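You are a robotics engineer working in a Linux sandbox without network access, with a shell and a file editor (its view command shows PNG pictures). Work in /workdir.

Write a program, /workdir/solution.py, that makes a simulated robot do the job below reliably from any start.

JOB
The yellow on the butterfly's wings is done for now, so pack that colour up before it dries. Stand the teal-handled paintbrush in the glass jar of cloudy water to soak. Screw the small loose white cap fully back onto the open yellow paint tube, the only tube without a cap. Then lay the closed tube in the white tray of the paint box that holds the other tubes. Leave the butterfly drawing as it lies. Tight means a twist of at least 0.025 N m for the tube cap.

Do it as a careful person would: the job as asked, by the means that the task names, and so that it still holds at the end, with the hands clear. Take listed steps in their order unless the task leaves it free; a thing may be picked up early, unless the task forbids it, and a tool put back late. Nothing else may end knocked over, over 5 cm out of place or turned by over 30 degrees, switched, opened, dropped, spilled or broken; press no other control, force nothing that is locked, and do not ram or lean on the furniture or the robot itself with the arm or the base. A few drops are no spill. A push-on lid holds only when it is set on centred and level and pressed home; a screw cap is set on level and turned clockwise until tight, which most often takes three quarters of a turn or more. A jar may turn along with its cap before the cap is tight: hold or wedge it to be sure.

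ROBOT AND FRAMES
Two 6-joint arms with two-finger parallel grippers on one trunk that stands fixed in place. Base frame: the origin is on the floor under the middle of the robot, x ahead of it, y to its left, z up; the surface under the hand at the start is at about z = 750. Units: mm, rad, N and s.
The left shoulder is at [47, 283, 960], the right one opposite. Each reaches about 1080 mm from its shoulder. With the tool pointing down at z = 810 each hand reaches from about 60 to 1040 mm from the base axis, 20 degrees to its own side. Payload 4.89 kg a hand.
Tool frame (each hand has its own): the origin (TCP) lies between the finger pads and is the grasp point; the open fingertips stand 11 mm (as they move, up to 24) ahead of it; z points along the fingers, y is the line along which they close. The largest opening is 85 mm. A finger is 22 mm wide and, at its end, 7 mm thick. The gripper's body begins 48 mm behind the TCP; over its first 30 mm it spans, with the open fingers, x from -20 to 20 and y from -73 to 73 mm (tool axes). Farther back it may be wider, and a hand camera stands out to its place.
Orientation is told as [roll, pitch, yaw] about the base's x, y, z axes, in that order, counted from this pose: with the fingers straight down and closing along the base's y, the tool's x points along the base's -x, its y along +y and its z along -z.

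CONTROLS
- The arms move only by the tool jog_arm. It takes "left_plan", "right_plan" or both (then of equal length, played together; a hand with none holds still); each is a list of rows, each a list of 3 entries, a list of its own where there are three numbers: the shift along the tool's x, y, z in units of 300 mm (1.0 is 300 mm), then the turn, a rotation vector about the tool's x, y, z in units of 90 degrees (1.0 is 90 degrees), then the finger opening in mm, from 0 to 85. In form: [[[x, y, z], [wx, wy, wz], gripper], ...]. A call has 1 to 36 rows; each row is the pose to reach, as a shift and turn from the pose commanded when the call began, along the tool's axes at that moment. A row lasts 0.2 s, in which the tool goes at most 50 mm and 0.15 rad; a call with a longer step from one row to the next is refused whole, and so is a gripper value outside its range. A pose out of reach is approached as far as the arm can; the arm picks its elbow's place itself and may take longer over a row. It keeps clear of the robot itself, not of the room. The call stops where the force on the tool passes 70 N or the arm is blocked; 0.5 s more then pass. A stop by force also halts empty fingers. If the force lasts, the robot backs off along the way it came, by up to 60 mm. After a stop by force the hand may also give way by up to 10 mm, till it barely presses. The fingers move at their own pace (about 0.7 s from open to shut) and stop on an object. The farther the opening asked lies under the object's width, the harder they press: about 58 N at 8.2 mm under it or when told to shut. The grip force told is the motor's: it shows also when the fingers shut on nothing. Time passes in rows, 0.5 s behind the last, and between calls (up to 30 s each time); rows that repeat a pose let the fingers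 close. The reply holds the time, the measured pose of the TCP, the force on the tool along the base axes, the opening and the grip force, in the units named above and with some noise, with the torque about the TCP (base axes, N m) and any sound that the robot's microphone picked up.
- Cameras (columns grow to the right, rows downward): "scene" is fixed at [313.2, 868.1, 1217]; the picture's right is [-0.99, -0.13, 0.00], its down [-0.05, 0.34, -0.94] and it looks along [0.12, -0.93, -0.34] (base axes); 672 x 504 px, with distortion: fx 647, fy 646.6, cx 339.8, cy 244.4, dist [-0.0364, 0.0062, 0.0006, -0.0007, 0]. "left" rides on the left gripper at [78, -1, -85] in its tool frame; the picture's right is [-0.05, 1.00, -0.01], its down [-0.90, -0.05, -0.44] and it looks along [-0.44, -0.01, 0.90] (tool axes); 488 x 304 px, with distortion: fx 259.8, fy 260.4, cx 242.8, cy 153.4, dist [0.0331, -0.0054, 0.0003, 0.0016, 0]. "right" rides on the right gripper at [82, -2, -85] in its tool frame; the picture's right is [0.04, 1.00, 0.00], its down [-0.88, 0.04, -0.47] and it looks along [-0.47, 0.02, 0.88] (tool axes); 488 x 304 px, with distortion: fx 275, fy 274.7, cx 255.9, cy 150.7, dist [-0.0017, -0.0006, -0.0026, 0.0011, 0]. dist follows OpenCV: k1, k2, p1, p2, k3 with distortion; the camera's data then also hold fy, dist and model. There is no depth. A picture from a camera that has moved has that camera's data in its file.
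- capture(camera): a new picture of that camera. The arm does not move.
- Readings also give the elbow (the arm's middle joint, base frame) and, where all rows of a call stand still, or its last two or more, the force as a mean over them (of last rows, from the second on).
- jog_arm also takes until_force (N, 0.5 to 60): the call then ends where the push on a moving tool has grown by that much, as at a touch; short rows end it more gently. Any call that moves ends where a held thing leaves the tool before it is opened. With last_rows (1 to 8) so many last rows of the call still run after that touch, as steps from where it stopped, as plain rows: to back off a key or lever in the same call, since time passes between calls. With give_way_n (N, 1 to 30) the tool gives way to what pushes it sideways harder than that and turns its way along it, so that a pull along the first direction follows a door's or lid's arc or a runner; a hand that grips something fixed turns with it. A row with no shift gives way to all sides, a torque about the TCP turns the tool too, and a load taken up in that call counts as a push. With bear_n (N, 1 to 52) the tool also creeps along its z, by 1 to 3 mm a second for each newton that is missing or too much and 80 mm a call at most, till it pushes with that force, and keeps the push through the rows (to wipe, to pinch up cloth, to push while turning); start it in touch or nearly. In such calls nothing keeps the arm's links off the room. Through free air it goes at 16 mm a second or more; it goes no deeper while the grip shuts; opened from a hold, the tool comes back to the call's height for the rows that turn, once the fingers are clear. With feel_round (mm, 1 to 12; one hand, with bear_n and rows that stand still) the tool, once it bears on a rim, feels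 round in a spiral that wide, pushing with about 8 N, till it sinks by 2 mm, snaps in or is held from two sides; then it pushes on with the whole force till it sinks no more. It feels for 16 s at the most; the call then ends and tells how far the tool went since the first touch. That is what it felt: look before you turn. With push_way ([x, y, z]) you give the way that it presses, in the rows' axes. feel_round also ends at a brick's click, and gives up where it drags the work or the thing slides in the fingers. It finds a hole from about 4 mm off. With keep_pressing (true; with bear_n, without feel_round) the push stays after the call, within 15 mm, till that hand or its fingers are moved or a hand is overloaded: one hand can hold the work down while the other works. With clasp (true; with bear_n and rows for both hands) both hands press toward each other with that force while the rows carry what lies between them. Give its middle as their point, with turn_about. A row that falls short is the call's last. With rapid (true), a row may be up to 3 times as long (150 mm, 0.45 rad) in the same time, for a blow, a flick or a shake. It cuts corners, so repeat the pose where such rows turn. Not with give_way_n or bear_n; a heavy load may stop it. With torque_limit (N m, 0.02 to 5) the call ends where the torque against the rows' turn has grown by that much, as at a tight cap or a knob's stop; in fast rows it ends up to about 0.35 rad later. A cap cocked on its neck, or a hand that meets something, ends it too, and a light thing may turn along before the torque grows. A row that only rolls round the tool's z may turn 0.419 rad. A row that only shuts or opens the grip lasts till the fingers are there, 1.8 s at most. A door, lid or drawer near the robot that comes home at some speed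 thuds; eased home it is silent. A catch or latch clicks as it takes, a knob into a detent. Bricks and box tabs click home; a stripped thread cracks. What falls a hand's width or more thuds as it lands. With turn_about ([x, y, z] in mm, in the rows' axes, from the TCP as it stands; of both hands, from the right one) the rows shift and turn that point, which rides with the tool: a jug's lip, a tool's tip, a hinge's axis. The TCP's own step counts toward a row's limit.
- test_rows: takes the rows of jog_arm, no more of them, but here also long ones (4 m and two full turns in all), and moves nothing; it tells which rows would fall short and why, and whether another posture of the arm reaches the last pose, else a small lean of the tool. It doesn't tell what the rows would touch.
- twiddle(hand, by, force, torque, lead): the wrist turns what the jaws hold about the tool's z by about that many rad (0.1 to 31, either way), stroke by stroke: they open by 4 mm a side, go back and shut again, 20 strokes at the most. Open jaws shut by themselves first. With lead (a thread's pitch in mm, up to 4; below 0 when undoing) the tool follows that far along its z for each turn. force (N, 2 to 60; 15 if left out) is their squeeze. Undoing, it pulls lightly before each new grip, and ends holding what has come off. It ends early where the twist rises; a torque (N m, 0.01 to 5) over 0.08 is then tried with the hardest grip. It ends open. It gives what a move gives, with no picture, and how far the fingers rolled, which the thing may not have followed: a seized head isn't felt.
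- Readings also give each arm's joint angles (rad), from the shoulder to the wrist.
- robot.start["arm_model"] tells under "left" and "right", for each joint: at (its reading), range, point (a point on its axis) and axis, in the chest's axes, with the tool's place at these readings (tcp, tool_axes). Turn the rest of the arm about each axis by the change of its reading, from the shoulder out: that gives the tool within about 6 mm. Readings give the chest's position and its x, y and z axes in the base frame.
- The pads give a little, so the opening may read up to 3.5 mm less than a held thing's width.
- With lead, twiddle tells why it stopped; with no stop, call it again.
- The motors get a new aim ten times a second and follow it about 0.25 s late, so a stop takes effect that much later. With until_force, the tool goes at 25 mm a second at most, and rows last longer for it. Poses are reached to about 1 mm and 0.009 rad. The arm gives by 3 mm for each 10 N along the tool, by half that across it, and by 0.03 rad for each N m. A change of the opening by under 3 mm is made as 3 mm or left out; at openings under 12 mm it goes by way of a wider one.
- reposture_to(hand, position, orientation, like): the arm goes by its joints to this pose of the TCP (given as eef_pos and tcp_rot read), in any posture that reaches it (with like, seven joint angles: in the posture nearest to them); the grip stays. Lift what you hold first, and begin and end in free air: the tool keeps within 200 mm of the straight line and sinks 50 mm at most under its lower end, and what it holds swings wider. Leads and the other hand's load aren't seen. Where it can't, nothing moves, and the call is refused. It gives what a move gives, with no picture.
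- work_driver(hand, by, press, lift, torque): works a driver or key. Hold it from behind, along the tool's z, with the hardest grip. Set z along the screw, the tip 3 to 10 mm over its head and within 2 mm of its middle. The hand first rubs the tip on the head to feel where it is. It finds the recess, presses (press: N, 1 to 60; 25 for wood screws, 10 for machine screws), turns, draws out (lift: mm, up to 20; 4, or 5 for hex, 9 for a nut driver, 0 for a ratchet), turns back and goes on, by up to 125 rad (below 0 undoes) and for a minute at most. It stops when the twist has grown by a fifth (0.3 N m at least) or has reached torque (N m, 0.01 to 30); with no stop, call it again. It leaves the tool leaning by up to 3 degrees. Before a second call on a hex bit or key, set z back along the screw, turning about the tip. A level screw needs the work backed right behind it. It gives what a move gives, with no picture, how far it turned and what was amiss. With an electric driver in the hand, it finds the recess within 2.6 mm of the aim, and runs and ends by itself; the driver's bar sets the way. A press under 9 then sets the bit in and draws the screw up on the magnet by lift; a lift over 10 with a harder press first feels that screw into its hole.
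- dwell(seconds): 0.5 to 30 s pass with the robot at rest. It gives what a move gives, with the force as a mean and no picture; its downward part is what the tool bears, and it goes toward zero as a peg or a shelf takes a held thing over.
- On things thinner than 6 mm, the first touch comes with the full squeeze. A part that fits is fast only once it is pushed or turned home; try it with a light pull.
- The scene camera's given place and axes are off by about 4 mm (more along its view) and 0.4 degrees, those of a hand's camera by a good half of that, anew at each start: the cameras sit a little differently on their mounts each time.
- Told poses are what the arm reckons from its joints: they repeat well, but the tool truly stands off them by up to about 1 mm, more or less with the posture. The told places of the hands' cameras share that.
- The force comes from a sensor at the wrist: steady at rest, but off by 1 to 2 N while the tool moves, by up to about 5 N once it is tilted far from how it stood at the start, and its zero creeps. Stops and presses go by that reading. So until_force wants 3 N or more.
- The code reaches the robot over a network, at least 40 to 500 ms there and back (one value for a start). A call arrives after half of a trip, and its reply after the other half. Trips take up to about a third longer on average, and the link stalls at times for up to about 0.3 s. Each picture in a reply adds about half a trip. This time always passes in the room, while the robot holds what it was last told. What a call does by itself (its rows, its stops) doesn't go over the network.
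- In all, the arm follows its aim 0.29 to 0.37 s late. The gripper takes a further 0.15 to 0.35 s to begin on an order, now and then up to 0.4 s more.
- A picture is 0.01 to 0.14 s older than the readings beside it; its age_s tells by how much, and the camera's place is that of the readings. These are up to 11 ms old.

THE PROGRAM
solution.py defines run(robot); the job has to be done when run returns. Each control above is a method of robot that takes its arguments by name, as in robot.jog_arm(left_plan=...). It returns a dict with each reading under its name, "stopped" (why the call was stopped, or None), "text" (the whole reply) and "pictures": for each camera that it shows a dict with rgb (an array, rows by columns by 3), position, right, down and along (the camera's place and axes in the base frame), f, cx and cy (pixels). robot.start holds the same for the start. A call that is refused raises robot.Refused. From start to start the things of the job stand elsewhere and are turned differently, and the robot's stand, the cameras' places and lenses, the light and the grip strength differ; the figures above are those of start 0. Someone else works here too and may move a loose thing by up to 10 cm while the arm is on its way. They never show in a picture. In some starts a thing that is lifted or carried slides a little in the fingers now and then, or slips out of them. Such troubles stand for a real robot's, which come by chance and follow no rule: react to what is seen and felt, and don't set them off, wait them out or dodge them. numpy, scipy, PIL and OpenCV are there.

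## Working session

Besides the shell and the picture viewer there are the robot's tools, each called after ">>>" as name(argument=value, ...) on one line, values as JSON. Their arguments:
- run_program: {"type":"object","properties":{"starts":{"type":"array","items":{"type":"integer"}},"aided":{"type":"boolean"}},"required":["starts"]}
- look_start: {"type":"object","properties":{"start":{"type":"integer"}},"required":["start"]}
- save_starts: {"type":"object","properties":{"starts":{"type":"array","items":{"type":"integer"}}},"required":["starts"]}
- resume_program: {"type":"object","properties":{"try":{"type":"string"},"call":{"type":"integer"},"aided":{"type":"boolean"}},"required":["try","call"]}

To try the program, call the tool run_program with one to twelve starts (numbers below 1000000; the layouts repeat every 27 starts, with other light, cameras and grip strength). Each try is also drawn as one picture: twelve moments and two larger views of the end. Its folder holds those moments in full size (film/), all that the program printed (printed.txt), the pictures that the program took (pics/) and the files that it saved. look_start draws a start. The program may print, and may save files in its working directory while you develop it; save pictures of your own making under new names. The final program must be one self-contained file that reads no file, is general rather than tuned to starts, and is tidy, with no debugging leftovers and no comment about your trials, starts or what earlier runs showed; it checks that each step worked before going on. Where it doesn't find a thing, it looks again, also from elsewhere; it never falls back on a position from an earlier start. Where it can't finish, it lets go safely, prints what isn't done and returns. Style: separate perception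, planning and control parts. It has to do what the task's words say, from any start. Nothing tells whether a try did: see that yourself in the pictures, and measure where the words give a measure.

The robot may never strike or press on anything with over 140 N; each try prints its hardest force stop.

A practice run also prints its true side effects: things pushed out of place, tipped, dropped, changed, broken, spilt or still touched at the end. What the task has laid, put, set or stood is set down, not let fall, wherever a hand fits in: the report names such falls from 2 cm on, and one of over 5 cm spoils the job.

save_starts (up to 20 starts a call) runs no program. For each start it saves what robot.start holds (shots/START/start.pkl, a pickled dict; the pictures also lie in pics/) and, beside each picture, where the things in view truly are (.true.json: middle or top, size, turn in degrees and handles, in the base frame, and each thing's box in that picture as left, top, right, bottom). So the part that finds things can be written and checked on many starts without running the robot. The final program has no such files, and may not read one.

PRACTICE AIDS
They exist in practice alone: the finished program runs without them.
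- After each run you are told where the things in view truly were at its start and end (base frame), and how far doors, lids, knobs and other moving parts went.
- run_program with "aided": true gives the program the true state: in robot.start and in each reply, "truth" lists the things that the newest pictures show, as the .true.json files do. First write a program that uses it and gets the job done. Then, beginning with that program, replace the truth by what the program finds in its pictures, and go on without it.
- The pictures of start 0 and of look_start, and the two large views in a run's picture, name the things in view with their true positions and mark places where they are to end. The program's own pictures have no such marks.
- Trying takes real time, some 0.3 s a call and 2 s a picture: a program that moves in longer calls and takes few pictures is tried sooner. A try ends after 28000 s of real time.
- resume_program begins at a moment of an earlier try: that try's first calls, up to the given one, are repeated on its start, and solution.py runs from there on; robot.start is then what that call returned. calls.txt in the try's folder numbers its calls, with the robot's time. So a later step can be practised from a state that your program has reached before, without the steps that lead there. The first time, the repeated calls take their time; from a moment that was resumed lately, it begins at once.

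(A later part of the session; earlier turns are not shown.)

```bash
cd /workdir && sed -n 520,1050p solution.py
```

```text
def find_laid_tube(before, after, centre, half):
    """The closed tube on any ground, as what is new in a view. Its pose does not tell cap from tail."""
    new = novelty(before, after, centre[2] + 10)
    around = np.vstack([patch((-44, 44), (y, y + 4), 10) for y in (-19, 15)]
                       + [patch((x, x + 10), (-10, 10), 10) for x in (-52, 42)])
    pattern = [(new, patch((-38, 38), (-8, 8), 10), 1.0), (new, around, -1.0)]
    rough = search_pattern(after, pattern, centre, half, 2.5, np.radians(np.arange(-90, 90, 10)))
    best = refine_pattern(after, pattern, rough, 2.0, 0.06)
    return best if best.score > 0.35 else None


def lies_in_slot(tube, slot):
    along, across, _ = np.abs(slot.local(tube.point))
    return along < 15 and across < 7 and abs(np.sin(tube.yaw - slot.yaw)) < 0.17


# ---- Cap: its pose is its middle; when it lies on its side, yaw is toward its closed top ----

CAP_LENGTH = 12.0
CAP_MOUTH_RADIUS, CAP_TOP_RADIUS = 5.5, 4.6


def above_surroundings(layer, reach):
    steps = np.clip(128 + 80 * layer, 0, 255).astype(np.uint8)
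    return (steps.astype(np.float32) - cv2.medianBlur(steps, 2 * int(reach) + 1)) / 80


def find_cap(view, centre, half):
    """A small colourless speck with bare table all round it, whichever way up it lies."""
    reach = 14 * view.pixels_per_mm(centre)
    cooler, lighter = (above_surroundings(layer, reach) for layer in (view.cool, view.light))
    speck = np.maximum(ramp(cooler, 0.04, 0.12), ramp(np.abs(lighter), 0.12, 0.35))
    colourless = ramp(cooler, -0.2, -0.08) * (1 - view.teal) * ramp(view.light, -1.6, -1.2)
    bare = (1 - speck) * (1 - view.yellow) * ramp(view.light, -1.3, -0.9)
    paper = ramp(view.cool, 0.15, 0.3)
    fits = []
    for ground, mark in ((bare * (1 - paper), speck), (0.95 * bare * paper, ramp(np.abs(lighter), 0.03, 0.12))):
        pattern = [(mark * colourless, rings((1, 2.5, 3.5, 4.5), 7), 1.0),
                   (ground, rings((9.5, 11), 7), 0.7), (ground, rings((13, 16, 19), 5), 1.3)]
        fits.append(refine_pattern(view, pattern, search_pattern(view, pattern, centre, half, 1.5), 1.5))
    best = max(fits, key=lambda pose: pose.score)
    return best if best.score > 2.5 else None


def end_ring(view, pose, radius):
    """The lightness round the upper end of a standing cap."""
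    return view.sample(view.light, pose.place(rings([radius], CAP_LENGTH)))


def fit_cap_end(view, rough):
    """Either end of a standing cap shows from above as a light ring round a darker middle."""
    def contrast(pose):
        return end_ring(view, pose, 4.0) - end_ring(view, pose, 2.3)

    start = max((Pose(point) for point in rough.place(patch((-7, 7), (-7, 7), 0, 0.5))),
                key=lambda pose: np.percentile(contrast(pose), 20))
    best = refine_pose(lambda pose: np.sqrt(np.clip(contrast(pose), 0, None)).mean(), start, 0.4)
    return Pose(best.point, 0.0, float(np.percentile(contrast(best), 20)))


def find_standing_cap(view, centre, half):
    rough = find_cap(view, centre, half)
    end = rough and fit_cap_end(view, rough)
    return end if end and end.score > 0.13 else None


def silhouette(view, points):
    """Evenly spaced pixels round the outline of a convex body."""
    hull = cv2.convexHull(view.project(points).astype(np.float32))[:, 0]
    hull = np.vstack([hull, hull[:1]])
    way = np.r_[0, np.cumsum(np.linalg.norm(np.diff(hull, axis=0), axis=1))]
    stations = np.linspace(0, way[-1], 48, endpoint=False)
    return np.c_[np.interp(stations, way, hull[:, 0]), np.interp(stations, way, hull[:, 1])]


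def lying_cap_rims(margin):
    across = circle(24) @ [Y, Z, X]
    return np.vstack([side * (CAP_LENGTH / 2 + margin) * X + radius * Z + (radius + margin) * across
                      for side, radius in ((-1, CAP_MOUTH_RADIUS), (1, CAP_TOP_RADIUS))])


def fit_lying_cap(view, point, yaws):
    """For each yaw, where the cap's outline and its dark ends match best."""
    reach = 14 * view.pixels_per_mm(point)
    cooler, lighter = (above_surroundings(layer, reach) for layer in (view.cool, view.light))
    body = ramp(cooler, 0, max(view.sample(cooler, point + rings((1, 2, 3), 8)).mean(), 0.05))
    dark = ramp(-lighter, 0.2, 1.2)
    solid = np.maximum(body, ramp(-lighter, 0.4, 0.8))

    def score(pose):
        total = sum(weight * read_pixels(solid, silhouette(view, pose.place(lying_cap_rims(margin)))).mean()
                    for margin, weight in ((-0.7, 1.0), (0.7, -1.0)))
        facing = unit(view.position - pose.point) @ heading(pose.yaw)
        end = [CAP_LENGTH / 2, 0, CAP_TOP_RADIUS] if facing > 0 else [-CAP_LENGTH / 2, 0, CAP_MOUTH_RADIUS]
        return total + abs(facing) * view.sample(dark, pose.place(end + np.arange(-2, 3)[:, None] * Y)).mean()

    return [refine_pose(score, Pose(point, yaw), 0.8) for yaw in yaws]


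def study_cap(views, point):
    """From views all round: "upright", "inverted" or "lying" with the cap's pose, or None if it is no cap."""
    specks = [(view, find_cap(view, point, 40)) for view in views]
    specks = [(view, speck) for view, speck in specks if speck and level_distance(speck.point, point) < 10]
    if len(specks) < max(2, len(views) - 1) or np.mean([speck.score for _, speck in specks]) < 2.66:
        return None
    ends = [(view, fit_cap_end(view, speck)) for view, speck in specks]
    ringed = np.mean([end.score for _, end in ends])
    if ringed < 0.25:
        point, yaws = np.mean([speck.point for _, speck in specks], axis=0), np.radians(np.arange(0, 360, 7.5))
        fits = max(zip(*(fit_lying_cap(view, point, yaws) for view, _ in specks)),
                   key=lambda poses: sum(pose.score for pose in poses))
        if np.mean([pose.score for pose in fits]) > max(0.45, 3 * ringed):
            return "lying", Pose(np.mean([pose.point for pose in fits], axis=0), fits[0].yaw)
    if ringed < 0.14:
        return None
    broad = np.mean([end_ring(view, end, 5.0) - end_ring(view, end, 1.5) for view, end in ends])
    return "inverted" if broad > 0.65 else "upright", Pose(np.mean([end.point for _, end in ends], axis=0))


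def find_dot(view, layer, point, axes, radius, leeway):
    """Where a layer stands out most above a ring round it, in the x-y plane of axes: the pixel and the contrast."""
    offsets = level_grid(np.zeros(3), leeway + radius, 0.25)
    layer = blur(layer, 0.8)
    values = view.sample(layer, point + offsets @ axes.T)
    ring = np.max([view.sample(layer, point + (offsets + radius * way) @ axes.T) for way in circle(16)], axis=0)
    cell = peak(values - ring)
    middle, contrast = offsets[cell], float(values[cell] - ring[cell])
    for _ in range(3 if contrast > 0 else 0):
        weights = np.clip(values - ring[cell], 0, None) * (np.linalg.norm(offsets - middle, axis=2) < radius)
        middle = np.tensordot(weights, offsets, 2) / weights.sum()
    return view.project(point + axes @ middle), contrast


def locate_neck(sightings, guess):
    """The dot of paint in the tube's neck, from (view, tool axes) of a hand that rolls round it."""
    dots = []
    for view, axes in sightings:
        yellowness = view.rgb[..., :2].mean(axis=2) - view.rgb[..., 2]
        pixel, contrast = find_dot(view, yellowness, guess, axes, 3.5, 8)
        if contrast > 12:
            dots.append((view, axes, pixel))
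    if len(dots) < 3:
        return None

    def errors(unknowns):
        point, camera_shift = unknowns[:3], unknowns[3:]
        misses = [view.project(point, axes @ camera_shift) - pixel for view, axes, pixel in dots]
        return np.r_[np.ravel(misses), 0.3 * camera_shift, 0.15 * (point - guess) @ dots[0][1][:, 2]]

    fit = least_squares(errors, np.r_[guess, 0, 0, 0], loss="soft_l1")
    return fit.x[:3] if np.median(np.abs(fit.fun[:-4])) < 1.0 else None


def locate_mouth(sightings, reach):
    """The held cap's dark mouth in the tool frame, from (other hand's view, TCP, tool axes)."""
    dots = []
    for view, position, axes in sightings:
        darkness = -np.log(view.rgb.mean(axis=2) + 12)
        pixel, contrast = find_dot(view, darkness, position + reach * axes[:, 2], axes, 4.2, 8)
        if contrast > 0.5:
            dots.append((view, position, axes, pixel))
    if len(dots) < 3:
        return None

    def errors(unknowns):
        mouth, camera_shift = unknowns[:3], unknowns[3:]
        misses = [view.project(position + axes @ mouth, camera_shift) - pixel for view, position, axes, pixel in dots]
        return np.r_[np.ravel(misses), 0.15 * camera_shift, 0.05 * (mouth[2] - reach)]

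    fit = least_squares(errors, np.r_[reach * Z, 0, 0, 0], loss="soft_l1")
    return fit.x[:3] if np.median(np.abs(fit.fun[:-4])) < 1.0 else None


# ======================================================================================
# Planning
# ======================================================================================

ROW_SHIFT, ROW_TURN = 42.0, 0.14


class Kinematics:
    """One arm's chain of joints, to tell beforehand which tool paths it can follow."""

    def __init__(self, model, chest_position, chest_axes):
        chest = np.array(chest_axes, float)
        self.rest = np.array(model["at"])
        self.limits = np.array(model["range"])
        self.points = np.array(model["point"]) @ chest + chest_position
        self.hinges = np.array(model["axis"]) @ chest
        self.tcp = np.array(model["tcp"]) @ chest + chest_position
        self.tool = Rotation.from_matrix((np.array(model["tool_axes"]) @ chest).T).as_matrix()
        self.moving = self.limits[:, 1] > self.limits[:, 0]

    def forward(self, joints):
        rotation, offset, hinges, points = np.eye(3), np.zeros(3), [], []
        turns = Rotation.from_rotvec(self.hinges * (joints - self.rest)[:, None]).as_matrix()
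        for point, hinge, step in zip(self.points, self.hinges, turns):
            hinges.append(rotation @ hinge)
            points.append(rotation @ point + offset)
            rotation = rotation @ step
            offset = points[-1] - rotation @ point
        position = rotation @ self.tcp + offset
        jacobian = np.c_[np.cross(hinges, position - np.array(points)) / 300, hinges].T
        return position, rotation @ self.tool, jacobian

    def solve(self, position, axes, joints):
        for _ in range(12):
            reached, reached_axes, jacobian = self.forward(joints)
            error = np.r_[(position - reached) / 300, rotvec(axes @ reached_axes.T)]
            if np.linalg.norm(error) < 1e-3:
                return joints
            joints = joints + np.linalg.solve(jacobian.T @ jacobian + 1e-3 * np.eye(len(joints)), jacobian.T @ error)
        return None

    def is_easy(self, joints):
        """Within the joints' ranges, with neither elbow nor wrist stretched out."""
        room = np.minimum(joints - self.limits[:, 0], self.limits[:, 1] - joints)[self.moving].min()
        return room > 0.02 and joints[3] > 0.3 and np.sin(joints[5]) > 0.3

    def follow(self, poses, joints):
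        """The joint angles at the end of a path, or None if the arm cannot follow it."""
        for position, axes in poses:
            joints = self.solve(position, axes, joints)
            if joints is None or not self.is_easy(joints):
                return None
        return joints


def glide(start, end, shift=ROW_SHIFT, long_way=False):
    """Poses along a straight line, one a row; the tool rolls the short or the long way round."""
    (position, axes), (goal, goal_axes) = start, end
    cross = np.cross(axes[:, 2], goal_axes[:, 2])
    sine = np.linalg.norm(cross)
    swing = cross * np.arctan2(sine, axes[:, 2] @ goal_axes[:, 2]) / max(sine, 1e-9)
    roll = azimuth((Rotation.from_rotvec(swing).as_matrix() @ axes).T @ goal_axes[:, 0])
    if long_way:
        roll -= np.copysign(2 * np.pi, roll)
    rows = int(max(np.linalg.norm(goal - position) / shift, np.linalg.norm(np.r_[swing, roll]) / ROW_TURN)) + 1
    return [(position + (goal - position) * part,
             Rotation.from_rotvec(swing * part).as_matrix() @ axes @ turn(Z, roll * part))
            for part in np.arange(1, rows + 1) / rows]


def nearest(poses, pose):
    return int(np.argmin([np.linalg.norm(position - pose[0]) + 200 * np.linalg.norm(axes - pose[1])
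                          for position, axes in poses]))


def balls_along(start, end, radius):
    """A rod as rows of (x, y, z, radius)."""
    count = int(np.linalg.norm(np.subtract(end, start)) / max(radius, 15)) + 2
    return np.c_[np.linspace(start, end, count), np.full(count, radius)]


# Fingers, wrist and camera in the tool frame.
HAND_BALLS = np.array([[0, 0, 0, 28], [0, 25, -40, 28], [0, -25, -40, 28], [0, 28, -75, 36], [0, -28, -75, 36],
                       [0, 0, -120, 45], [0, 0, -170, 45], [0, 0, -240, 65],
                       [50, 0, -115, 25], [85, 0, -92, 30]], float)


def placed(balls, position, axes):
    return np.c_[balls[:, :3] @ axes.T + position, balls[:, 3]]


def clearance(balls, obstacles):
    gaps = np.linalg.norm(balls[:, None, :3] - obstacles[None, :, :3], axis=2) - balls[:, 3:] - obstacles[:, 3]
    return float(gaps.min())


def plan_route(kinematics, joints, start, end, body, obstacles, cruise):
    """The lowest path up, across and down that the arm can follow clear of the obstacles."""
    needed = min(5.0, clearance(placed(body, *start), obstacles) - 1)
    for long_way in (False, True):
        for height in cruise + np.array([0, 60, 120, 180, 260]):
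            raised = [(at_height(position, max(position[2], height)), axes) for position, axes in (start, end)]
            route = glide(start, raised[0]) + glide(*raised, long_way=long_way) + glide(raised[1], end)
            if all(clearance(placed(body, *pose), obstacles) > needed for pose in route):
                if kinematics.follow(route, joints) is not None:
                    return route
                break
    return None


@dataclass
class Grasp:
    """How to take a thing that lies on the table.

    Its ends and the place of the grip (along) count from its pose, and the hand's yaws (degrees, the wanted
    one first) from its yaw. The fingertips stay a gap above the ground, which may be raised above the table.
    """
    name: str
    find: object
    ends: tuple
    width: float
    along: float
    yaws: tuple
    gap: float
    soft: bool = False
    hover: float = 65.0
    raised: float = 0.0

    def tool_poses(self, pose, height):
        return [(pose.place([self.along, 0, height]), tool_axes(pose.yaw + yaw)) for yaw in np.radians(self.yaws)]


BRUSH = Grasp("brush", find_brush, (BRUSH_TIP, BRUSH_END), 6.8, along=20, yaws=(0, 180), gap=0, hover=115)
OPEN_TUBE = Grasp("tube", find_tube, (TUBE_TAIL, TUBE_NECK), 15.5, along=16, yaws=(0, 180), gap=0.3, soft=True)
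CLOSED_TUBE = replace(OPEN_TUBE, ends=(TUBE_TAIL, TUBE_SHOULDER + CAP_LENGTH), yaws=(180, 0), gap=1.5)
STRAY_TUBE = replace(OPEN_TUBE, ends=(-38, 38), along=0, soft=False, hover=90, raised=25)
STANDING_CAP = Grasp("cap", find_standing_cap, (-6, 6), 10.0, along=0, yaws=(-45, 0, -90, 45), gap=2.5)
LYING_CAP = replace(STANDING_CAP, along=-12.5, yaws=(0, 180), gap=0.5)


@dataclass
class Load:
    """What a hand holds, and the tool pose at which it lay on the table."""
    grasp: Grasp
    pose: Pose
    home: tuple

    def in_hand(self, points):
        """Points of the thing in the tool frame."""
        position, axes = self.home
        return (self.pose.place(points) - position) @ axes

    @property
    def box(self):
        half = self.grasp.width / 2 + 4
        return self.in_hand(box_corners(np.add(self.grasp.ends, (-4, 4)), (-half, half), (-4, 2 * half - 4)))

    @property
    def balls(self):
        radius = self.grasp.width / 2
        return balls_along(*self.in_hand([[end, 0, radius] for end in self.grasp.ends]), radius)

    def turned_round(self):
        """Tool poses that lay the thing where it was, but the other way round."""
        position, axes = self.home
        spins = [turn(Z, angle) for angle in np.radians([180, 160, -160, 140, -140, 120, -120])]
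        return [(self.pose.point + spin @ (position - self.pose.point), spin @ axes) for spin in spins]


def slot_poses(slot, height):
    """Tool poses with the held tube that high over its slot. The tool leans where the arm is short of reach."""
    tips = slot.place([-CLOSED_TUBE.along - 1, 0, TRAY_TOP + 1 + height])
    leant = [(tips + FINGER_HALF_WIDTH * lean * Z, tool_axes(slot.yaw, lean)) for lean in (0, 0.07, 0.14, 0.21, 0.28)]
    return [(position - fingertip_reach(CLOSED_TUBE.width) * axes[:, 2], axes) for position, axes in leant]


HOLDING_TILT = np.radians(58)
HOLDING_AXES = turn(X, HOLDING_TILT) @ tool_axes(np.pi / 2)


def facing_axes(slope):
    """Axes of the left hand in line with a thing that the right hand holds up, and that lay with this slope."""
    return turn(X, HOLDING_TILT + slope - np.pi / 2) @ DOWN


# ======================================================================================
# Control
# ======================================================================================

MAX_ROWS = 36
FINGER_STEP = 3.3
SOFT_SQUEEZE, SECURE_SQUEEZE, OOZING_SQUEEZE, FIRM_SQUEEZE = 4.6, 10.0, 11.7, 18.0


class Setback(Exception):
    """A step did not work out; it may be tried again."""


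class Dropped(Setback):
    """What a hand held has left its fingers."""


class Link:
    """The robot and its latest readings."""

    def __init__(self, robot):
        self.robot, self.readings = robot, robot.start

    def call(self, control, **arguments):
        try:
            self.readings = getattr(self.robot, control)(**arguments)
        except self.robot.Refused as refusal:
            raise Setback(f"the robot refused a move ({refusal})") from refusal
        return self.readings["stopped"]

    def picture(self, camera):
        return self.robot.capture(camera=camera)["pictures"][camera]


class Arm:
    """One arm. Its aim is the pose last commanded, from which the rows of a call count."""

    def __init__(self, link, side):
        self.link, self.side = link, side
        start = link.readings
        self.kinematics = Kinematics(start["arm_model"][side], start["chest position"], start["chest axes"])
        self.aim = self.pose
        self.opening = min(self.width, 85.0)
        self.camera_shift = np.zeros(3)
        self.load = None

    def reading(self, name):
        return np.array(self.link.readings[f"{self.side}_{name}"], float)

    @property
    def pose(self):
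        return self.reading("eef_pos"), Rotation.from_euler("xyz", self.reading("tcp_rot")).as_matrix() @ DOWN

    @property
    def width(self):
        return float(self.reading("gripper_width"))

    @property
    def squeeze(self):
        return float(self.reading("grasp_force"))

    @property
    def joints(self):
        return self.reading("joint angles")

    @property
    def holding(self):
        return self.width > 2.5 and self.squeeze > 1.5

    def look(self):
        position, axes = self.pose
        boxes = finger_boxes(self.width) + ([self.load.box] if self.load else [])
        return View(self.link.picture(self.side), [box @ axes.T + position for box in boxes], axes @ self.camera_shift)

    def play(self, poses, **options):
        """Runs through the poses, one a row. Returns why the robot stopped early, or None."""
        for first in range(0, len(poses), MAX_ROWS):
            part = poses[first:first + MAX_ROWS]
            origin, frame = self.aim
            rows = [[(frame.T @ (position - origin) / 300).tolist(),
                     (rotvec(frame.T @ axes) / (np.pi / 2)).tolist(), float(self.opening)] for position, axes in part]
            stopped = self.link.call("jog_arm", **{f"{self.side}_plan": rows}, **options)
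            self.aim = part[-1]
            if not stopped and np.linalg.norm(self.pose[0] - self.aim[0]) > 8:
                stopped = "it fell short"
            if stopped:
                self.aim = self.pose
                return stopped
        return None

    def check_load(self):
        if not self.load or self.holding:
            return
        name = self.load.grasp.name
        self.press_harder()
        if self.holding:
            raise Setback(f"the {name} was coming loose in the fingers")
        self.load = None
        raise Dropped(f"the {name} is not in the fingers")

    def follow(self, poses, **options):
        """Runs through the poses; tells whether the force or torque limit among the options ended that."""
        for _ in range(4):
            stopped = self.play(poses, **options)
            self.check_load()
            if not stopped or "left the tool" not in stopped:
                break
            poses = poses[nearest(poses, self.aim):]
        if stopped and "asked" not in stopped:
            raise Setback(f"the {self.side} arm stopped on its way: {stopped}")
        return bool(stopped)

    def move(self, position, axes=None, shift=ROW_SHIFT):
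        goal = (position, self.aim[1] if axes is None else axes)
        self.follow(glide(self.aim, goal, shift) + [goal])

    def move_by(self, change, shift=ROW_SHIFT):
        self.move(self.aim[0] + change, shift=shift)

    def trim(self, position, axes, tolerance=0.4):
        """Corrects the aim until the measured pose is the one wanted."""
        for _ in range(3):
            reached, reached_axes = self.pose
            if np.linalg.norm(position - reached) < tolerance:
                break
            self.move(self.aim[0] + position - reached, axes @ reached_axes.T @ self.aim[1])
        self.aim = position, axes

    def feel(self, change, force=4.0, shift=2.0):
        """Moves slowly until something is touched; tells whether it was."""
        position, axes = self.aim
        return self.follow(glide(self.aim, (position + change, axes), shift), until_force=force)

    def rest(self, rows=3):
        self.follow([self.aim] * rows)

    def set_fingers(self, opening):
        self.opening = float(np.clip(opening, 0, 85))
        self.play([self.aim])

    def release(self, slack=7.0):
        self.load = None
        self.set_fingers(self.width + slack)

    def close_firmly(self, width):
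        """Closes to well under a thing's width, and further if it turns out narrower."""
        self.set_fingers(width - 4)
        self.rest(6)
        self.firm_up(SECURE_SQUEEZE, 6)

    def firm_up(self, squeeze, least_opening):
        while self.squeeze < squeeze and self.opening - FINGER_STEP > least_opening:
            self.press_harder()

    def press_harder(self):
        self.set_fingers(self.opening - FINGER_STEP)

    def close_softly(self, width):
        """Closes a little at a time. The fingers take no small step, so each goes by way of a wider opening."""
        wanted = width - 0.3
        for _ in range(10):
            if self.width < wanted + FINGER_STEP:
                self.set_fingers(wanted + 2.5 * FINGER_STEP)
            self.set_fingers(wanted + FINGER_STEP)
            self.set_fingers(wanted)
            self.rest(6)
            if SOFT_SQUEEZE < self.squeeze < OOZING_SQUEEZE:
                return
            wanted += -0.45 if self.squeeze <= SOFT_SQUEEZE else 0.3
        raise Setback("the fingers found no gentle hold")
```

```bash
cd /workdir && sed -n 1050,1400p solution.py
```

```text
# ---- Screwing ----

THREAD_PITCH = 1.1
# Tight is 0.025 N m. The hand aims well above that, and settles for less only where the pads slip first.
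TIGHT_TWIST, SLIPPING_TWIST = 0.06, 0.043
CAP_REACH = fingertip_reach(0) + STANDING_CAP.gap
THREADED_DEPTH = 4.0


class Screwing:
    """The cap hand's moves along and round the neck of the tube that the other hand holds.

    Places are those of the cap's mouth, from the neck's end, in the axes `facing` (z into the neck).
    """

    def __init__(self, cap_arm, tube_arm, facing, neck):
        self.arm, self.tube_arm = cap_arm, tube_arm
        self.facing, self.neck, self.mouth = facing, neck, CAP_REACH * Z
        self.roll = azimuth(facing.T @ cap_arm.aim[1][:, 0])
        self.middle_roll = self.roll + cap_arm.joints[-1]
        self.first_roll, self.last_roll = self.middle_roll - 2.95, self.middle_roll + 2.95
        self.place = self.measured_place()
        self.unloaded = tube_arm.reading("force")
        self.deepest = 0.0

    def pose_for(self, place, roll):
        axes = self.facing @ turn(Z, roll)
        return self.neck + self.facing @ place - axes @ self.mouth, axes

    def measured_place(self):
        position, axes = self.arm.pose
        return self.facing.T @ (position + axes @ self.mouth - self.neck)

    def path(self, place, roll, shift, twist):
        rows = int(max(np.linalg.norm(place - self.place) / shift, abs(roll - self.roll) / twist)) + 1
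        steps = np.linspace(np.r_[self.place, self.roll], np.r_[place, roll], rows + 1)[1:]
        return [self.pose_for(step[:3], step[3]) for step in steps]

    def go(self, place, roll=None, shift=0.5):
        roll = self.roll if roll is None else roll
        poses = self.path(place, roll, shift, ROW_TURN)
        self.arm.follow(poses + poses[-1:] * 3)
        self.place, self.roll = place, roll
        self.tube_arm.check_load()

    def push(self):
        self.arm.rest()
        return float((self.tube_arm.reading("force") - self.unloaded) @ self.facing[:, 2])

    def twist(self):
        readings = []
        for _ in range(3):
            self.arm.rest(1)
            readings.append(-self.arm.reading("wrist_torque") @ self.facing[:, 2])
        return float(np.mean(readings))

    def sight(self):
        """Rolls the cap hand beside the tube and over its neck: each camera measures what the other hand holds."""
        beside = self.facing.T @ self.tube_arm.pose[1] @ [-4, -45, 22]
        mouths, necks = [], []
        self.go(at_height(beside, -25), self.first_roll, 25)
        for roll in self.first_roll + np.radians([0, 135, 270]):
            self.go(beside, roll, 10)
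            mouths.append((self.tube_arm.look(), *self.arm.pose))
        self.go(at_height(beside, -18), shift=10)
        for roll in self.first_roll + np.radians([270, 180, 90, 0]):
            self.go(-18 * Z, roll, 15)
            necks.append((self.arm.look(), self.arm.pose[1]))
        neck, mouth = locate_neck(necks, self.neck), locate_mouth(mouths, self.mouth[2])
        if neck is None or mouth is None:
            raise Setback("the neck or the cap's mouth does not show")
        self.neck, self.mouth = neck, mouth
        self.place = self.measured_place()

    def check_holds(self):
        """Tube and cap have to sit as they were taken, and leave room between the fingers of the two hands."""
        position, axes = self.tube_arm.pose
        in_hand = axes.T @ (self.neck - position)
        askew = np.linalg.norm((in_hand - self.tube_arm.load.in_hand([TUBE_NECK, 0, TUBE_RADIUS]))[1:])
        self.deepest = -in_hand[0] - FINGER_HALF_WIDTH + self.mouth[2] - fingertip_reach(0) - 1
        if np.linalg.norm(self.mouth - CAP_REACH * Z) > 3.5:
            raise Setback("the cap has shifted in the fingers")
        if askew > 3.5 or self.deepest < THREADED_DEPTH + 1.5 or self.tube_arm.squeeze < SOFT_SQUEEZE / 2:
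            raise Setback("the tube has shifted in the fingers")

    def bear(self):
        """Advances until the tube's hand feels the cap."""
        while self.push() < 1.2:
            if self.place[2] > self.deepest:
                raise Setback("the cap did not meet the neck")
            self.go(self.place + 0.6 * Z)

    def set_on(self, offset):
        self.go(at_height(offset, -7), self.first_roll, 3)
        self.arm.trim(*self.pose_for(self.place, self.roll), 0.3)
        self.arm.rest(5)
        self.unloaded = self.tube_arm.reading("force")
        self.go(self.place + 2.5 * Z)
        self.bear()

    def turn_to(self, roll):
        """Turns clockwise, following the thread under a light push."""
        for roll in np.linspace(self.roll, roll, int(roll - self.roll) + 2)[1:]:
            feed = THREAD_PITCH * (roll - self.roll) / (2 * np.pi) + np.clip(0.2 * (2.0 - self.push()), -0.4, 0.4)
            self.go(self.place + feed * Z, roll)

    def catches(self):
        """Gives the cap a quarter turn, then tells by a light pull whether the thread has caught."""
        for _ in range(2):
            self.turn_to(self.roll + 0.8)
            self.bear()
        for _ in range(6):
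            self.go(self.place - 0.6 * Z)
            if self.push() < -1.8:
                self.go(self.place + 0.7 * Z)
                return True
        return False

    def start_thread(self):
        """A cap that misses the neck drags it aside, so each try begins with a new sighting."""
        for offset in 0.4 * np.vstack([np.zeros((2, 3)), circle(3)]):
            self.sight()
            self.check_holds()
            self.set_on(offset)
            if self.catches():
                self.arm.load = None
                self.turn_to(self.last_roll)
                return
            self.go(at_height(self.place, -25), shift=3)
        raise Setback("the cap's thread did not catch")

    def reach_over_cap(self):
        """Brings the open fingers round a cap that is on the thread already."""
        self.arm.set_fingers(22)
        self.go(-12 * Z, shift=15)
        self.go(THREADED_DEPTH * Z, shift=2)

    def regrip(self):
        """Winds the open hand back and takes the cap anew, however it sat before. Returns the twist without load."""
        depth = max(self.place[2] + CAP_REACH - self.mouth[2], THREADED_DEPTH)
        self.place = self.place + (CAP_REACH - self.mouth[2]) * Z
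        self.mouth = at_height(self.mouth, CAP_REACH)
        for _ in range(3):
            self.arm.set_fingers(20)
            self.go(at_height(self.place, depth), self.first_roll)
            self.arm.trim(*self.pose_for(self.place, self.roll))
            slack = self.twist()
            self.arm.close_firmly(STANDING_CAP.width)
            if self.arm.width > 2 * CAP_MOUTH_RADIUS + 1.2:
                depth -= 3
            elif self.arm.width < 2 * CAP_TOP_RADIUS - 1:
                depth += 3
            else:
                return slack
        raise Setback("the fingers missed the cap")

    def holds_twist(self, slack):
        """A torque stop lets the twist go again, so it is built up in small steps and read at rest."""
        twists = []
        while len(twists) < 8 and self.roll < self.last_roll - 0.05:
            self.go(self.place, self.roll + 0.05)
            twists.append(self.twist() - slack)
            if twists[-1] > TIGHT_TWIST:
                return True
        return sum(twist > SLIPPING_TWIST for twist in twists) >= 3

    def tighten(self):
        """Turns on in slow strokes until the cap holds well over the twist that counts as tight."""
        lead = THREAD_PITCH / (2 * np.pi) * Z
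        for _ in range(3):
            slack = self.regrip()
            self.arm.firm_up(2 * FIRM_SQUEEZE, 2)
            self.tube_arm.firm_up(FIRM_SQUEEZE, 6.7)
            while self.roll < self.last_roll - 0.1:
                poses = self.path(self.place + lead * (self.last_roll - self.roll), self.last_roll, 1.0, 0.07)
                stopped = self.arm.follow(poses, torque_limit=TIGHT_TWIST)
                roll = self.middle_roll - self.arm.joints[-1] if stopped else self.last_roll
                self.place, self.roll = self.place + lead * (roll - self.roll), roll
                if self.holds_twist(slack):
                    return
        raise Setback("the cap did not come tight")

    def withdraw(self):
        """Draws the cap hand back. It leaves the cap only on a tube that the other hand still holds."""
        if self.tube_arm.load and (self.place[2] > THREADED_DEPTH - 1 or not self.arm.load):
            self.arm.release(12)
        self.arm.move_by(-60 * self.facing[:, 2], 15)


# ---- Looking, picking and placing ----

NOMINAL_TABLE = 750.0
SURVEY_HEIGHT, CRUISE_HEIGHT = 310.0, 65.0


class Bench:
    """Both arms at the table, with what is known of its height and of the tall things on it."""

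    def __init__(self, robot):
        self.link = Link(robot)
        self.left, self.right = Arm(self.link, "left"), Arm(self.link, "right")
        self.table, self.table_felt = NOMINAL_TABLE, False
        self.standing = {}

    def spot(self, x, y, height=0.0):
        return np.array([x, y, self.table + height], float)

    def on_table(self, point):
        return at_height(point, self.table)

    def obstacles(self, arm):
        other = self.right if arm is self.left else self.left
        return np.vstack([placed(HAND_BALLS, *other.pose), *self.standing.values()])

    def route(self, arm, pose):
        body = np.vstack([HAND_BALLS, arm.load.balls]) if arm.load else HAND_BALLS
        cruise = self.table + CRUISE_HEIGHT
        return plan_route(arm.kinematics, arm.joints, arm.aim, pose, body, self.obstacles(arm), cruise)

    def travel(self, arm, poses):
        """Goes to the first of the poses to which there is a clear way."""
        for pose in poses:
            route = self.route(arm, pose)
            if route:
                arm.follow(route + [pose])
                return
        raise Setback(f"the {arm.side} hand has no clear way")

    def set_aside(self, arm):
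        side = 1 if arm is self.left else -1
        self.travel(arm, [(self.spot(450, side * 380, SURVEY_HEIGHT), tool_axes(0))])

    def look_down(self, arm, point, height, yaw=0.0):
        yaws = yaw + np.radians([0, 30, -30, 60, -60, 100, -100])
        position = at_height(point, self.table + height)
        if not arm.load:
            arm.opening = 85 if height > 2 * JAR_HEIGHT else 50
        self.travel(arm, [(position, tool_axes(each, lean)) for each in yaws for lean in (0, 0.15, 0.3)])
        return arm.look()

    def look_round(self, arm, point, height):
        views = []
        for yaw in np.radians([135, 45, -45, -135]):
            with suppress(Setback):
                views.append(self.look_down(arm, point, height, yaw))
        return views

    def finds(self, arm, find, spots, height):
        """Surveys the table from spot after spot, and goes down to that height to make sure of each find."""
        for x, y in spots:
            with suppress(Setback):
                survey = self.look_down(arm, (x, y), SURVEY_HEIGHT)
                for _ in range(3):
                    glimpse = find(survey, self.spot(x + 60, y), 260)
                    if glimpse is None:
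                        break
                    seen = find(self.look_down(arm, glimpse.point, height), glimpse.point, 130)
                    if seen:
                        yield seen
                    survey.hide(glimpse.point + rings([15], 5))

    def locate(self, arm, name, find, spots, height):
        for seen in self.finds(arm, find, spots, height):
            return seen
        raise Setback(f"the {name} is nowhere to be seen")

    def look_again(self, arm, grasp, pose):
        seen = grasp.find(arm.look(), self.on_table(pose.point), 130)
        if seen is None:
            raise Setback(f"the {grasp.name} is no longer where it was seen")
        return seen

    def calibrate(self, arm, grasp, pose):
        """Corrects the camera's place on the hand until a thing shows at one place from two sides."""
        sightings = []
        for yaw in np.radians([135, 0] if arm is self.right else [-135, 0]):
            self.travel(arm, [(pose.place(grasp.hover * Z), tool_axes(yaw + more)) for more in (0, 0.5, -0.5, 1, -1)])
            sightings.append((self.look_again(arm, grasp, pose).point[:2], arm.pose[1][:2, :2]))
        (first, first_axes), (second, second_axes) = sightings
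        if level_distance(first, second) > 15:
            raise Setback(f"the {grasp.name} has moved")
        arm.camera_shift[:2] += np.linalg.solve(first_axes - second_axes, second - first)

    def approaches(self, arm, grasp, pose, margin=2.0):
        """The tool poses over a thing from which the hand has room to come down on it."""
        poses = zip(grasp.tool_poses(pose, grasp.hover), grasp.tool_poses(pose, fingertip_reach(0)))
        return [above for above, low in poses if clearance(placed(HAND_BALLS, *low), self.obstacles(arm)) > margin]

    def home_in(self, arm, grasp, pose):
        """Hovers over a thing, turned as for the grasp, until it is seen where it was expected."""
        arm.opening = 50
        for _ in range(4):
            self.travel(arm, self.approaches(arm, grasp, pose))
            expected, pose = pose, self.look_again(arm, grasp, pose)
            if level_distance(pose.point, expected.point) < 10 and abs(wrap(pose.yaw - expected.yaw)) < 0.2:
                return pose
        raise Setback(f"the {grasp.name} does not lie still")

    def straddle(self, arm, grasp, point, axes):
        """Lowers the open fingers to the table round a point, then lifts them by what they grow in closing."""
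        arm.opening = grasp.width + 17
        reach = fingertip_reach(arm.opening)
        above = at_height(point, self.table + grasp.raised + reach + 17)
        arm.move(at_height(point, arm.aim[0][2]), axes)
        if arm.feel(above - arm.aim[0], 8.0, 5.0):
            raise Setback(f"something is in the way of the {grasp.name}")
        arm.trim(above, axes, 0.7)
        touched = arm.feel(-(grasp.raised + 34) * Z)
        level = arm.pose[0][2] - reach
        if not touched or level > self.table + grasp.raised + (2.5 if self.table_felt else 15):
            raise Setback("the fingers did not come down on the table")
        if not grasp.raised:
            self.table, self.table_felt = level, True
        grip = at_height(point, level + fingertip_reach(grasp.width) + grasp.gap)
        arm.move(grip, axes)
        arm.trim(grip, axes)

    def pick_up(self, arm, grasp, pose):
        """Takes the thing under the hand, and tells whether the hand had to come from its other side."""
        yaw = min(np.radians(grasp.yaws), key=lambda each: np.linalg.norm(tool_axes(pose.yaw + each) - arm.aim[1]))
        self.straddle(arm, grasp, pose.place(grasp.along * X), tool_axes(pose.yaw + yaw))
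        if grasp.soft:
            arm.close_softly(grasp.width)
        else:
            arm.close_firmly(grasp.width)
        arm.load = Load(grasp, replace(pose, point=self.on_table(pose.point)), arm.pose)
        arm.move_by(20 * Z, 7)
        return abs(wrap(yaw - np.radians(grasp.yaws[0]))) > 3

    def take(self, arm, grasp, pose):
        """Picks a thing up. If the hand cannot get at it the right way round, it first turns it on the table."""
        for _ in range(2):
            pose = self.home_in(arm, grasp, pose)
            if not self.pick_up(arm, grasp, pose):
                return
            self.put_down(arm, arm.load.turned_round())
        raise Setback(f"the hand cannot get at the {grasp.name}")

    def shift(self, arm, grasps, pose, suits):
        """Lays a thing on the barest stretch of table nearby that suits, by the first grasp that has room."""
        grasp = next((grasp for grasp in grasps if self.approaches(arm, grasp, pose)), None)
        places = [replace(pose, point=pose.point + offset) for offset in rings((45, 90, 135), 0, 12)]
        places = [place for place in places if suits(place)]
        if grasp is None or not places:
            raise Setback(f"there is no room to move the {grasps[0].name}")
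        view = self.look_down(arm, pose.point, SURVEY_HEIGHT)
        footprint = patch(np.add(grasp.ends, (-25, 25)), (-35, 35), 0, 4)
        place = max(places, key=lambda each: round(20 * bareness(view, each.place(footprint))))
        self.travel(arm, self.approaches(arm, grasp, pose))
        self.pick_up(arm, grasp, pose)
```

```bash
cd /workdir && sed -n 1400,1720p solution.py
```

```text
        self.pick_up(arm, grasp, pose)
        position, axes = arm.load.home
        self.put_down(arm, [(position + place.point - pose.point, axes)])
        return place

    def put_down(self, arm, poses, overhang=0):
        """Feels its way down to the first pose in reach. The load may hang lower than it was taken by overhang."""
        self.travel(arm, [(position + (12 + overhang) * Z, axes) for position, axes in poses])
        if not (overhang and arm.feel(-overhang * Z, 5.0, 3.0)):
            arm.feel(-20 * Z, 3.0, 1.5)
        arm.release()
        arm.move_by(30 * Z, 10)

    def let_go(self):
        """Puts what the hands hold back where it lay, and moves both out of the way."""
        for arm in sorted((self.left, self.right), key=lambda each: each.holding):
            with suppress(Setback):
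                if arm is self.left and arm.load and self.right.load:
                    self.make_room(arm.load.pose.point)
            with suppress(Setback):
                if arm.load:
                    self.put_down(arm, [arm.load.home], overhang=80)
            with suppress(Setback):
                if arm.holding:
                    arm.feel((self.table - arm.aim[0][2]) * Z, shift=4)
            with suppress(Setback):
                arm.release()
                self.set_aside(arm)

    def make_room(self, point):
        """Keeps the right hand low with its load, and clear of a point that the left hand has to reach."""
        self.travel(self.right, [(self.spot(450, min(point[1] - 190, -250), 75), tool_axes(np.pi / 2))])


# ======================================================================================
# The job
# ======================================================================================

ATTEMPTS = 7
LEFT_SPOTS = [(360, 270), (600, 300), (360, 480), (380, 40), (620, 60), (600, 520)]
MIDDLE_SPOTS = [(420, -60), (330, -220), (600, -100), (350, 100), (600, 120), (520, -220)]
RIGHT_SPOTS = [(790, -320), (720, -460), (740, -100), (520, -350)]
BRUSH_LEAN = np.radians(26)


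# ---- The brush goes into the jar ----

def note_jar(bench, jar):
    bench.standing["jar"] = np.vstack([np.c_[jar + rings([JAR_RADIUS - 14], height, 8), np.full(8, 17.0)]
                                       for height in (20, 50, JAR_HEIGHT - 12)])


def bring_brush_over(bench, jar, tip):
    """Holds the bristles over the jar's mouth, with the handle leaning away from the middle of the table."""
    arm, doubted = bench.left, False
    for _ in range(5):
        yaws = azimuth(jar - bench.spot(520, -100)) + np.radians([0, -20, 20, -40, 40, -60, 60, -80, -100])
        bench.travel(arm, [(jar + 70 * heading(yaw - np.pi / 2) + 170 * Z, tool_axes(yaw)) for yaw in yaws])
        before = View(bench.link.picture("scene"))
        seen = find_jar(arm.look(), jar, 150)
        if seen is None:
            break
        moved, jar = level_distance(seen.point, jar), seen.point
        note_jar(bench, jar)
        if moved < 25:
            entries = [tool_axes(yaw, np.pi / 2 - BRUSH_LEAN) for yaw in yaws]
            bench.travel(arm, [(jar + (JAR_HEIGHT + 15) * Z - axes @ tip, axes) for axes in entries])
            if (doubted and moved < 6) or jar_stayed(before, View(bench.link.picture("scene")), jar):
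                return jar
            doubted = True
    raise Setback("the jar is no longer where it was seen")


def brush_stands_in(bench, jar):
    views = [bench.look_down(bench.left, jar + offset * Y, SURVEY_HEIGHT) for offset in (-60, 60)]
    ends = find_standing_brush(views, jar)
    if ends is None:
        bench.standing.pop("brush", None)
        return False
    bench.standing["brush"] = balls_along(*ends, 20)
    return True


def take_brush(bench):
    """Picks up the brush by its handle; if it lies too near the jar for that, it is first laid further off."""
    arm = bench.left
    brush = bench.locate(arm, "brush", find_brush, LEFT_SPOTS, 200)
    if not bench.approaches(arm, BRUSH, brush, 6.0):
        grasps = [replace(BRUSH, along=along) for along in (45, -20, 65, -45, 85, -65)]
        brush = bench.shift(arm, grasps, brush, lambda place: bench.approaches(arm, BRUSH, place, 25.0))
    bench.take(arm, BRUSH, brush)


def soak_brush(bench):
    arm, tried_before = bench.left, "jar" in bench.standing
    jar = bench.locate(arm, "jar", find_jar, LEFT_SPOTS, 260).point
    note_jar(bench, jar)
    if tried_before and brush_stands_in(bench, jar):
        return
    take_brush(bench)
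    tip, end = arm.load.in_hand([[along, 0, BRUSH_RADIUS] for along in BRUSH.ends])
    jar = bring_brush_over(bench, bench.on_table(jar), tip)

    axes = arm.aim[1]
    foot = jar - 22 * unit(at_height(axes[:, 2], 0)) + (JAR_FLOOR + 2) * Z
    entry, inside = arm.aim[0], foot - axes @ tip
    bench.standing["brush"] = balls_along(foot, inside + axes @ end, 20)
    arm.feel(inside - entry, shift=5)
    if arm.pose[0][2] > inside[2] + 18:
        arm.move(entry, shift=15)
        del bench.standing["brush"]
        raise Setback("the brush did not go down into the jar")
    arm.release()
    arm.set_fingers(40)
    arm.move_by(-60 * axes[:, 2], 20)
    if not brush_stands_in(bench, jar):
        raise Setback("the brush does not show in the jar")


# ---- The cap goes onto the tube ----

def hold_up(bench, point, slope):
    """The right hand holds a point of its load up toward the left hand. Returns where that point then is."""
    facing, meeting = facing_axes(slope), bench.spot(450, -140, 80)
    in_hand = bench.right.load.in_hand(point)
    bench.travel(bench.left, [(meeting + HOLDING_AXES @ in_hand - 85 * facing[:, 2], facing)])
    bench.travel(bench.right, [(meeting, HOLDING_AXES)])
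    position, axes = bench.right.pose
    return position + axes @ in_hand


def stand_up_lying_cap(bench, cap):
    """The right hand takes the cap by its mouth and hands its top to the left, which stands it on the table."""
    left, right = bench.left, bench.right
    bench.travel(right, bench.approaches(right, LYING_CAP, cap))
    if bench.pick_up(right, LYING_CAP, cap):
        bench.put_down(right, right.load.turned_round())
        return
    bench.make_room(cap.point)
    beyond_pads = hold_up(bench, [LYING_CAP.along + FINGER_HALF_WIDTH + 2, 0, 5], 0.0)
    left.set_fingers(22)
    inward = left.aim[1][:, 2]
    left.move(beyond_pads - (fingertip_reach(0) + 12) * inward, shift=15)
    left.feel(12 * inward)
    left.close_firmly(STANDING_CAP.width)
    if left.holding:
        right.release()
        left.load = Load(STANDING_CAP, cap, (cap.place((fingertip_reach(0) + 6) * Z), tool_axes(-0.5)))
    left.move_by(-60 * inward, 10)
    bench.let_go()


def topple_cap(bench, cap):
    """Lays a cap that stands on its top on its side."""
    arm = bench.right
    bench.take(arm, replace(STANDING_CAP, yaws=(-90, -45, 0)), cap)
    leant = arm.aim[1] @ turn(Y, np.radians(-50))
    bench.put_down(arm, [(cap.place(9 * Z) - fingertip_reach(0) * leant[:, 2], leant)])


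def shift_tube(bench, tube, point):
    """Lays the tube elsewhere in the middle of the table, well away from a point."""
    def suits(place):
        return level_distance(place.point, point) > 100 and level_distance(place.point, MIDDLE_SPOTS[0]) < 150

    return bench.shift(bench.right, [OPEN_TUBE], bench.home_in(bench.right, OPEN_TUBE, tube), suits)


def inspect_cap(bench):
    for speck in bench.finds(bench.right, find_cap, MIDDLE_SPOTS, STANDING_CAP.hover):
        result = study_cap(bench.look_round(bench.right, speck.point, 50), speck.point)
        if result:
            return result
    return None, None


def ready_cap(bench, tube):
    """Sees to it that the loose cap stands on its mouth, clear of the tube. Returns the poses of both."""
    for _ in range(6):
        stance, cap = inspect_cap(bench)
        if cap is None:
            shift_tube(bench, tube, tube.point)
            raise Setback("the cap is nowhere to be seen")
        if np.all(np.abs(tube.local(cap.point)[:2]) < [65, 42]):
            tube = shift_tube(bench, tube, cap.point)
        elif stance == "lying":
            stand_up_lying_cap(bench, cap)
        elif stance == "inverted":
            topple_cap(bench, cap)
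        else:
            return cap, tube
    raise Setback("the cap does not come to stand on its mouth")


def close_tube(bench):
    """The right hand holds the tube up, the left screws the cap on, and the tube goes back on the table."""
    left, right = bench.left, bench.right
    bench.set_aside(left)
    tube = bench.locate(right, "tube", find_tube, MIDDLE_SPOTS, OPEN_TUBE.hover)
    bench.calibrate(right, OPEN_TUBE, tube)
    cap, tube = (None, tube) if tube.capped else ready_cap(bench, tube)
    bench.take(right, OPEN_TUBE, tube)
    bench.make_room((cap or tube).point)
    if cap:
        bench.calibrate(left, STANDING_CAP, cap)
        bench.take(left, STANDING_CAP, cap)

    roll = right.load.pose.roll
    neck = hold_up(bench, tube_axis_point(TUBE_NECK, roll), tube_slope(roll))
    screwing = Screwing(left, right, facing_axes(tube_slope(roll)), neck)
    try:
        if cap:
            screwing.start_thread()
        else:
            screwing.reach_over_cap()
        screwing.tighten()
    finally:
        screwing.withdraw()
    bench.set_aside(left)
    bench.put_down(right, right.load.turned_round() + [right.load.home])


# ---- The tube goes into the tray ----

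class Stowing:
    """The closed tube's way to the tray. Pictures taken beforehand tell afterwards where it has come to lie."""

    def __init__(self, bench, tube):
        self.bench, self.arm = bench, bench.right
        self.way = bench.look_down(self.arm, tube.point + [120, -80, 0], SURVEY_HEIGHT)
        self.way.hide(tube.place(box_corners((-50, 55), (-22, 22), (0, 15))))
        self.way_pose = self.arm.aim
        self.tray = bench.locate(self.arm, "tray", find_tray, RIGHT_SPOTS, 190)
        self.overview, self.overview_pose = self.arm.look(), self.arm.aim
        self.slot = find_empty_slot(self.overview, self.tray)
        if self.slot is None:
            raise Setback("the tray shows no empty slot")

    def slot_of(self, tray):
        return Pose(tray.place(self.tray.local(self.slot.point)), tray.yaw)

    def look_from(self, pose):
        self.bench.travel(self.arm, [pose])
        return self.arm.look()

    def lay_in_slot(self):
        for above, lowest in zip(slot_poses(self.slot, 30), slot_poses(self.slot, 0)):
            if self.bench.route(self.arm, lowest) and self.bench.route(self.arm, above):
                break
        tray = find_tray_again(self.overview, self.look_from(above), self.tray)
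        if tray is None or level_distance(self.slot_of(tray).point, self.slot.point) > 5:
            raise Setback("the tray is no longer where it was seen")
        position, axes = lowest
        self.arm.move(position + 10 * Z, shift=15)
        self.arm.trim(position + 10 * Z, axes)
        self.arm.feel(-10 * Z)
        self.arm.release(4.5)
        self.arm.move_by(30 * Z, 10)

    def find_stray_tube(self):
        """The tube's pose, or None if it lies in its slot."""
        self.arm.opening = 85
        view = self.look_from(self.overview_pose)
        tray = find_tray_again(self.overview, view, self.tray) or self.tray
        tube = find_laid_tube(self.overview.carried(self.tray, tray), view, tray.point, 170)
        if tube and lies_in_slot(tube, self.slot_of(tray)):
            return None
        middle = self.bench.on_table(self.way_pose[0] + 80 * X)
        tube = tube or find_laid_tube(self.way, self.look_from(self.way_pose), middle, 260)
        if tube is None:
            raise Setback("the tube does not show in its slot")
        return tube


def stow_tube(bench):
    """Lays the tube in the empty slot. A tube that ends anywhere else is fetched back for another try."""
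    arm = bench.right
    tube = bench.locate(arm, "tube", find_tube, MIDDLE_SPOTS, CLOSED_TUBE.hover)
    stowing = Stowing(bench, tube)
    bench.take(arm, CLOSED_TUBE, tube)
    home = arm.load.home
    with suppress(Dropped):
        stowing.lay_in_slot()
    for aside in (0, 12, -12):
        stray = stowing.find_stray_tube()
        if stray is None:
            return
        stray = Pose(stray.place(aside * Y), stray.yaw)
        with suppress(Dropped):
            bench.travel(arm, bench.approaches(arm, STRAY_TUBE, stray))
            bench.pick_up(arm, STRAY_TUBE, stray)
            bench.put_down(arm, [home])
            break
    raise Setback("the tube came to lie outside its slot")


def persist(bench, step):
    """Tries a step until it has worked; after a setback the hands let go and it starts afresh."""
    for _ in range(ATTEMPTS):
        try:
            step(bench)
            return True
        except (Setback, ValueError, IndexError, ArithmeticError, cv2.error) as setback:
            print(f"Setback: {setback}.")
            bench.let_go()
    return False


def run(robot):
    bench = Bench(robot)
    if not persist(bench, soak_brush):
        print("Not done: the brush does not stand in the jar.")
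    if not persist(bench, close_tube):
        print("Not done: the tube is not closed, and not in its tray.")
    elif not persist(bench, stow_tube):
        print("Not done: the tube is closed, but not in its tray.")
    bench.let_go()
```

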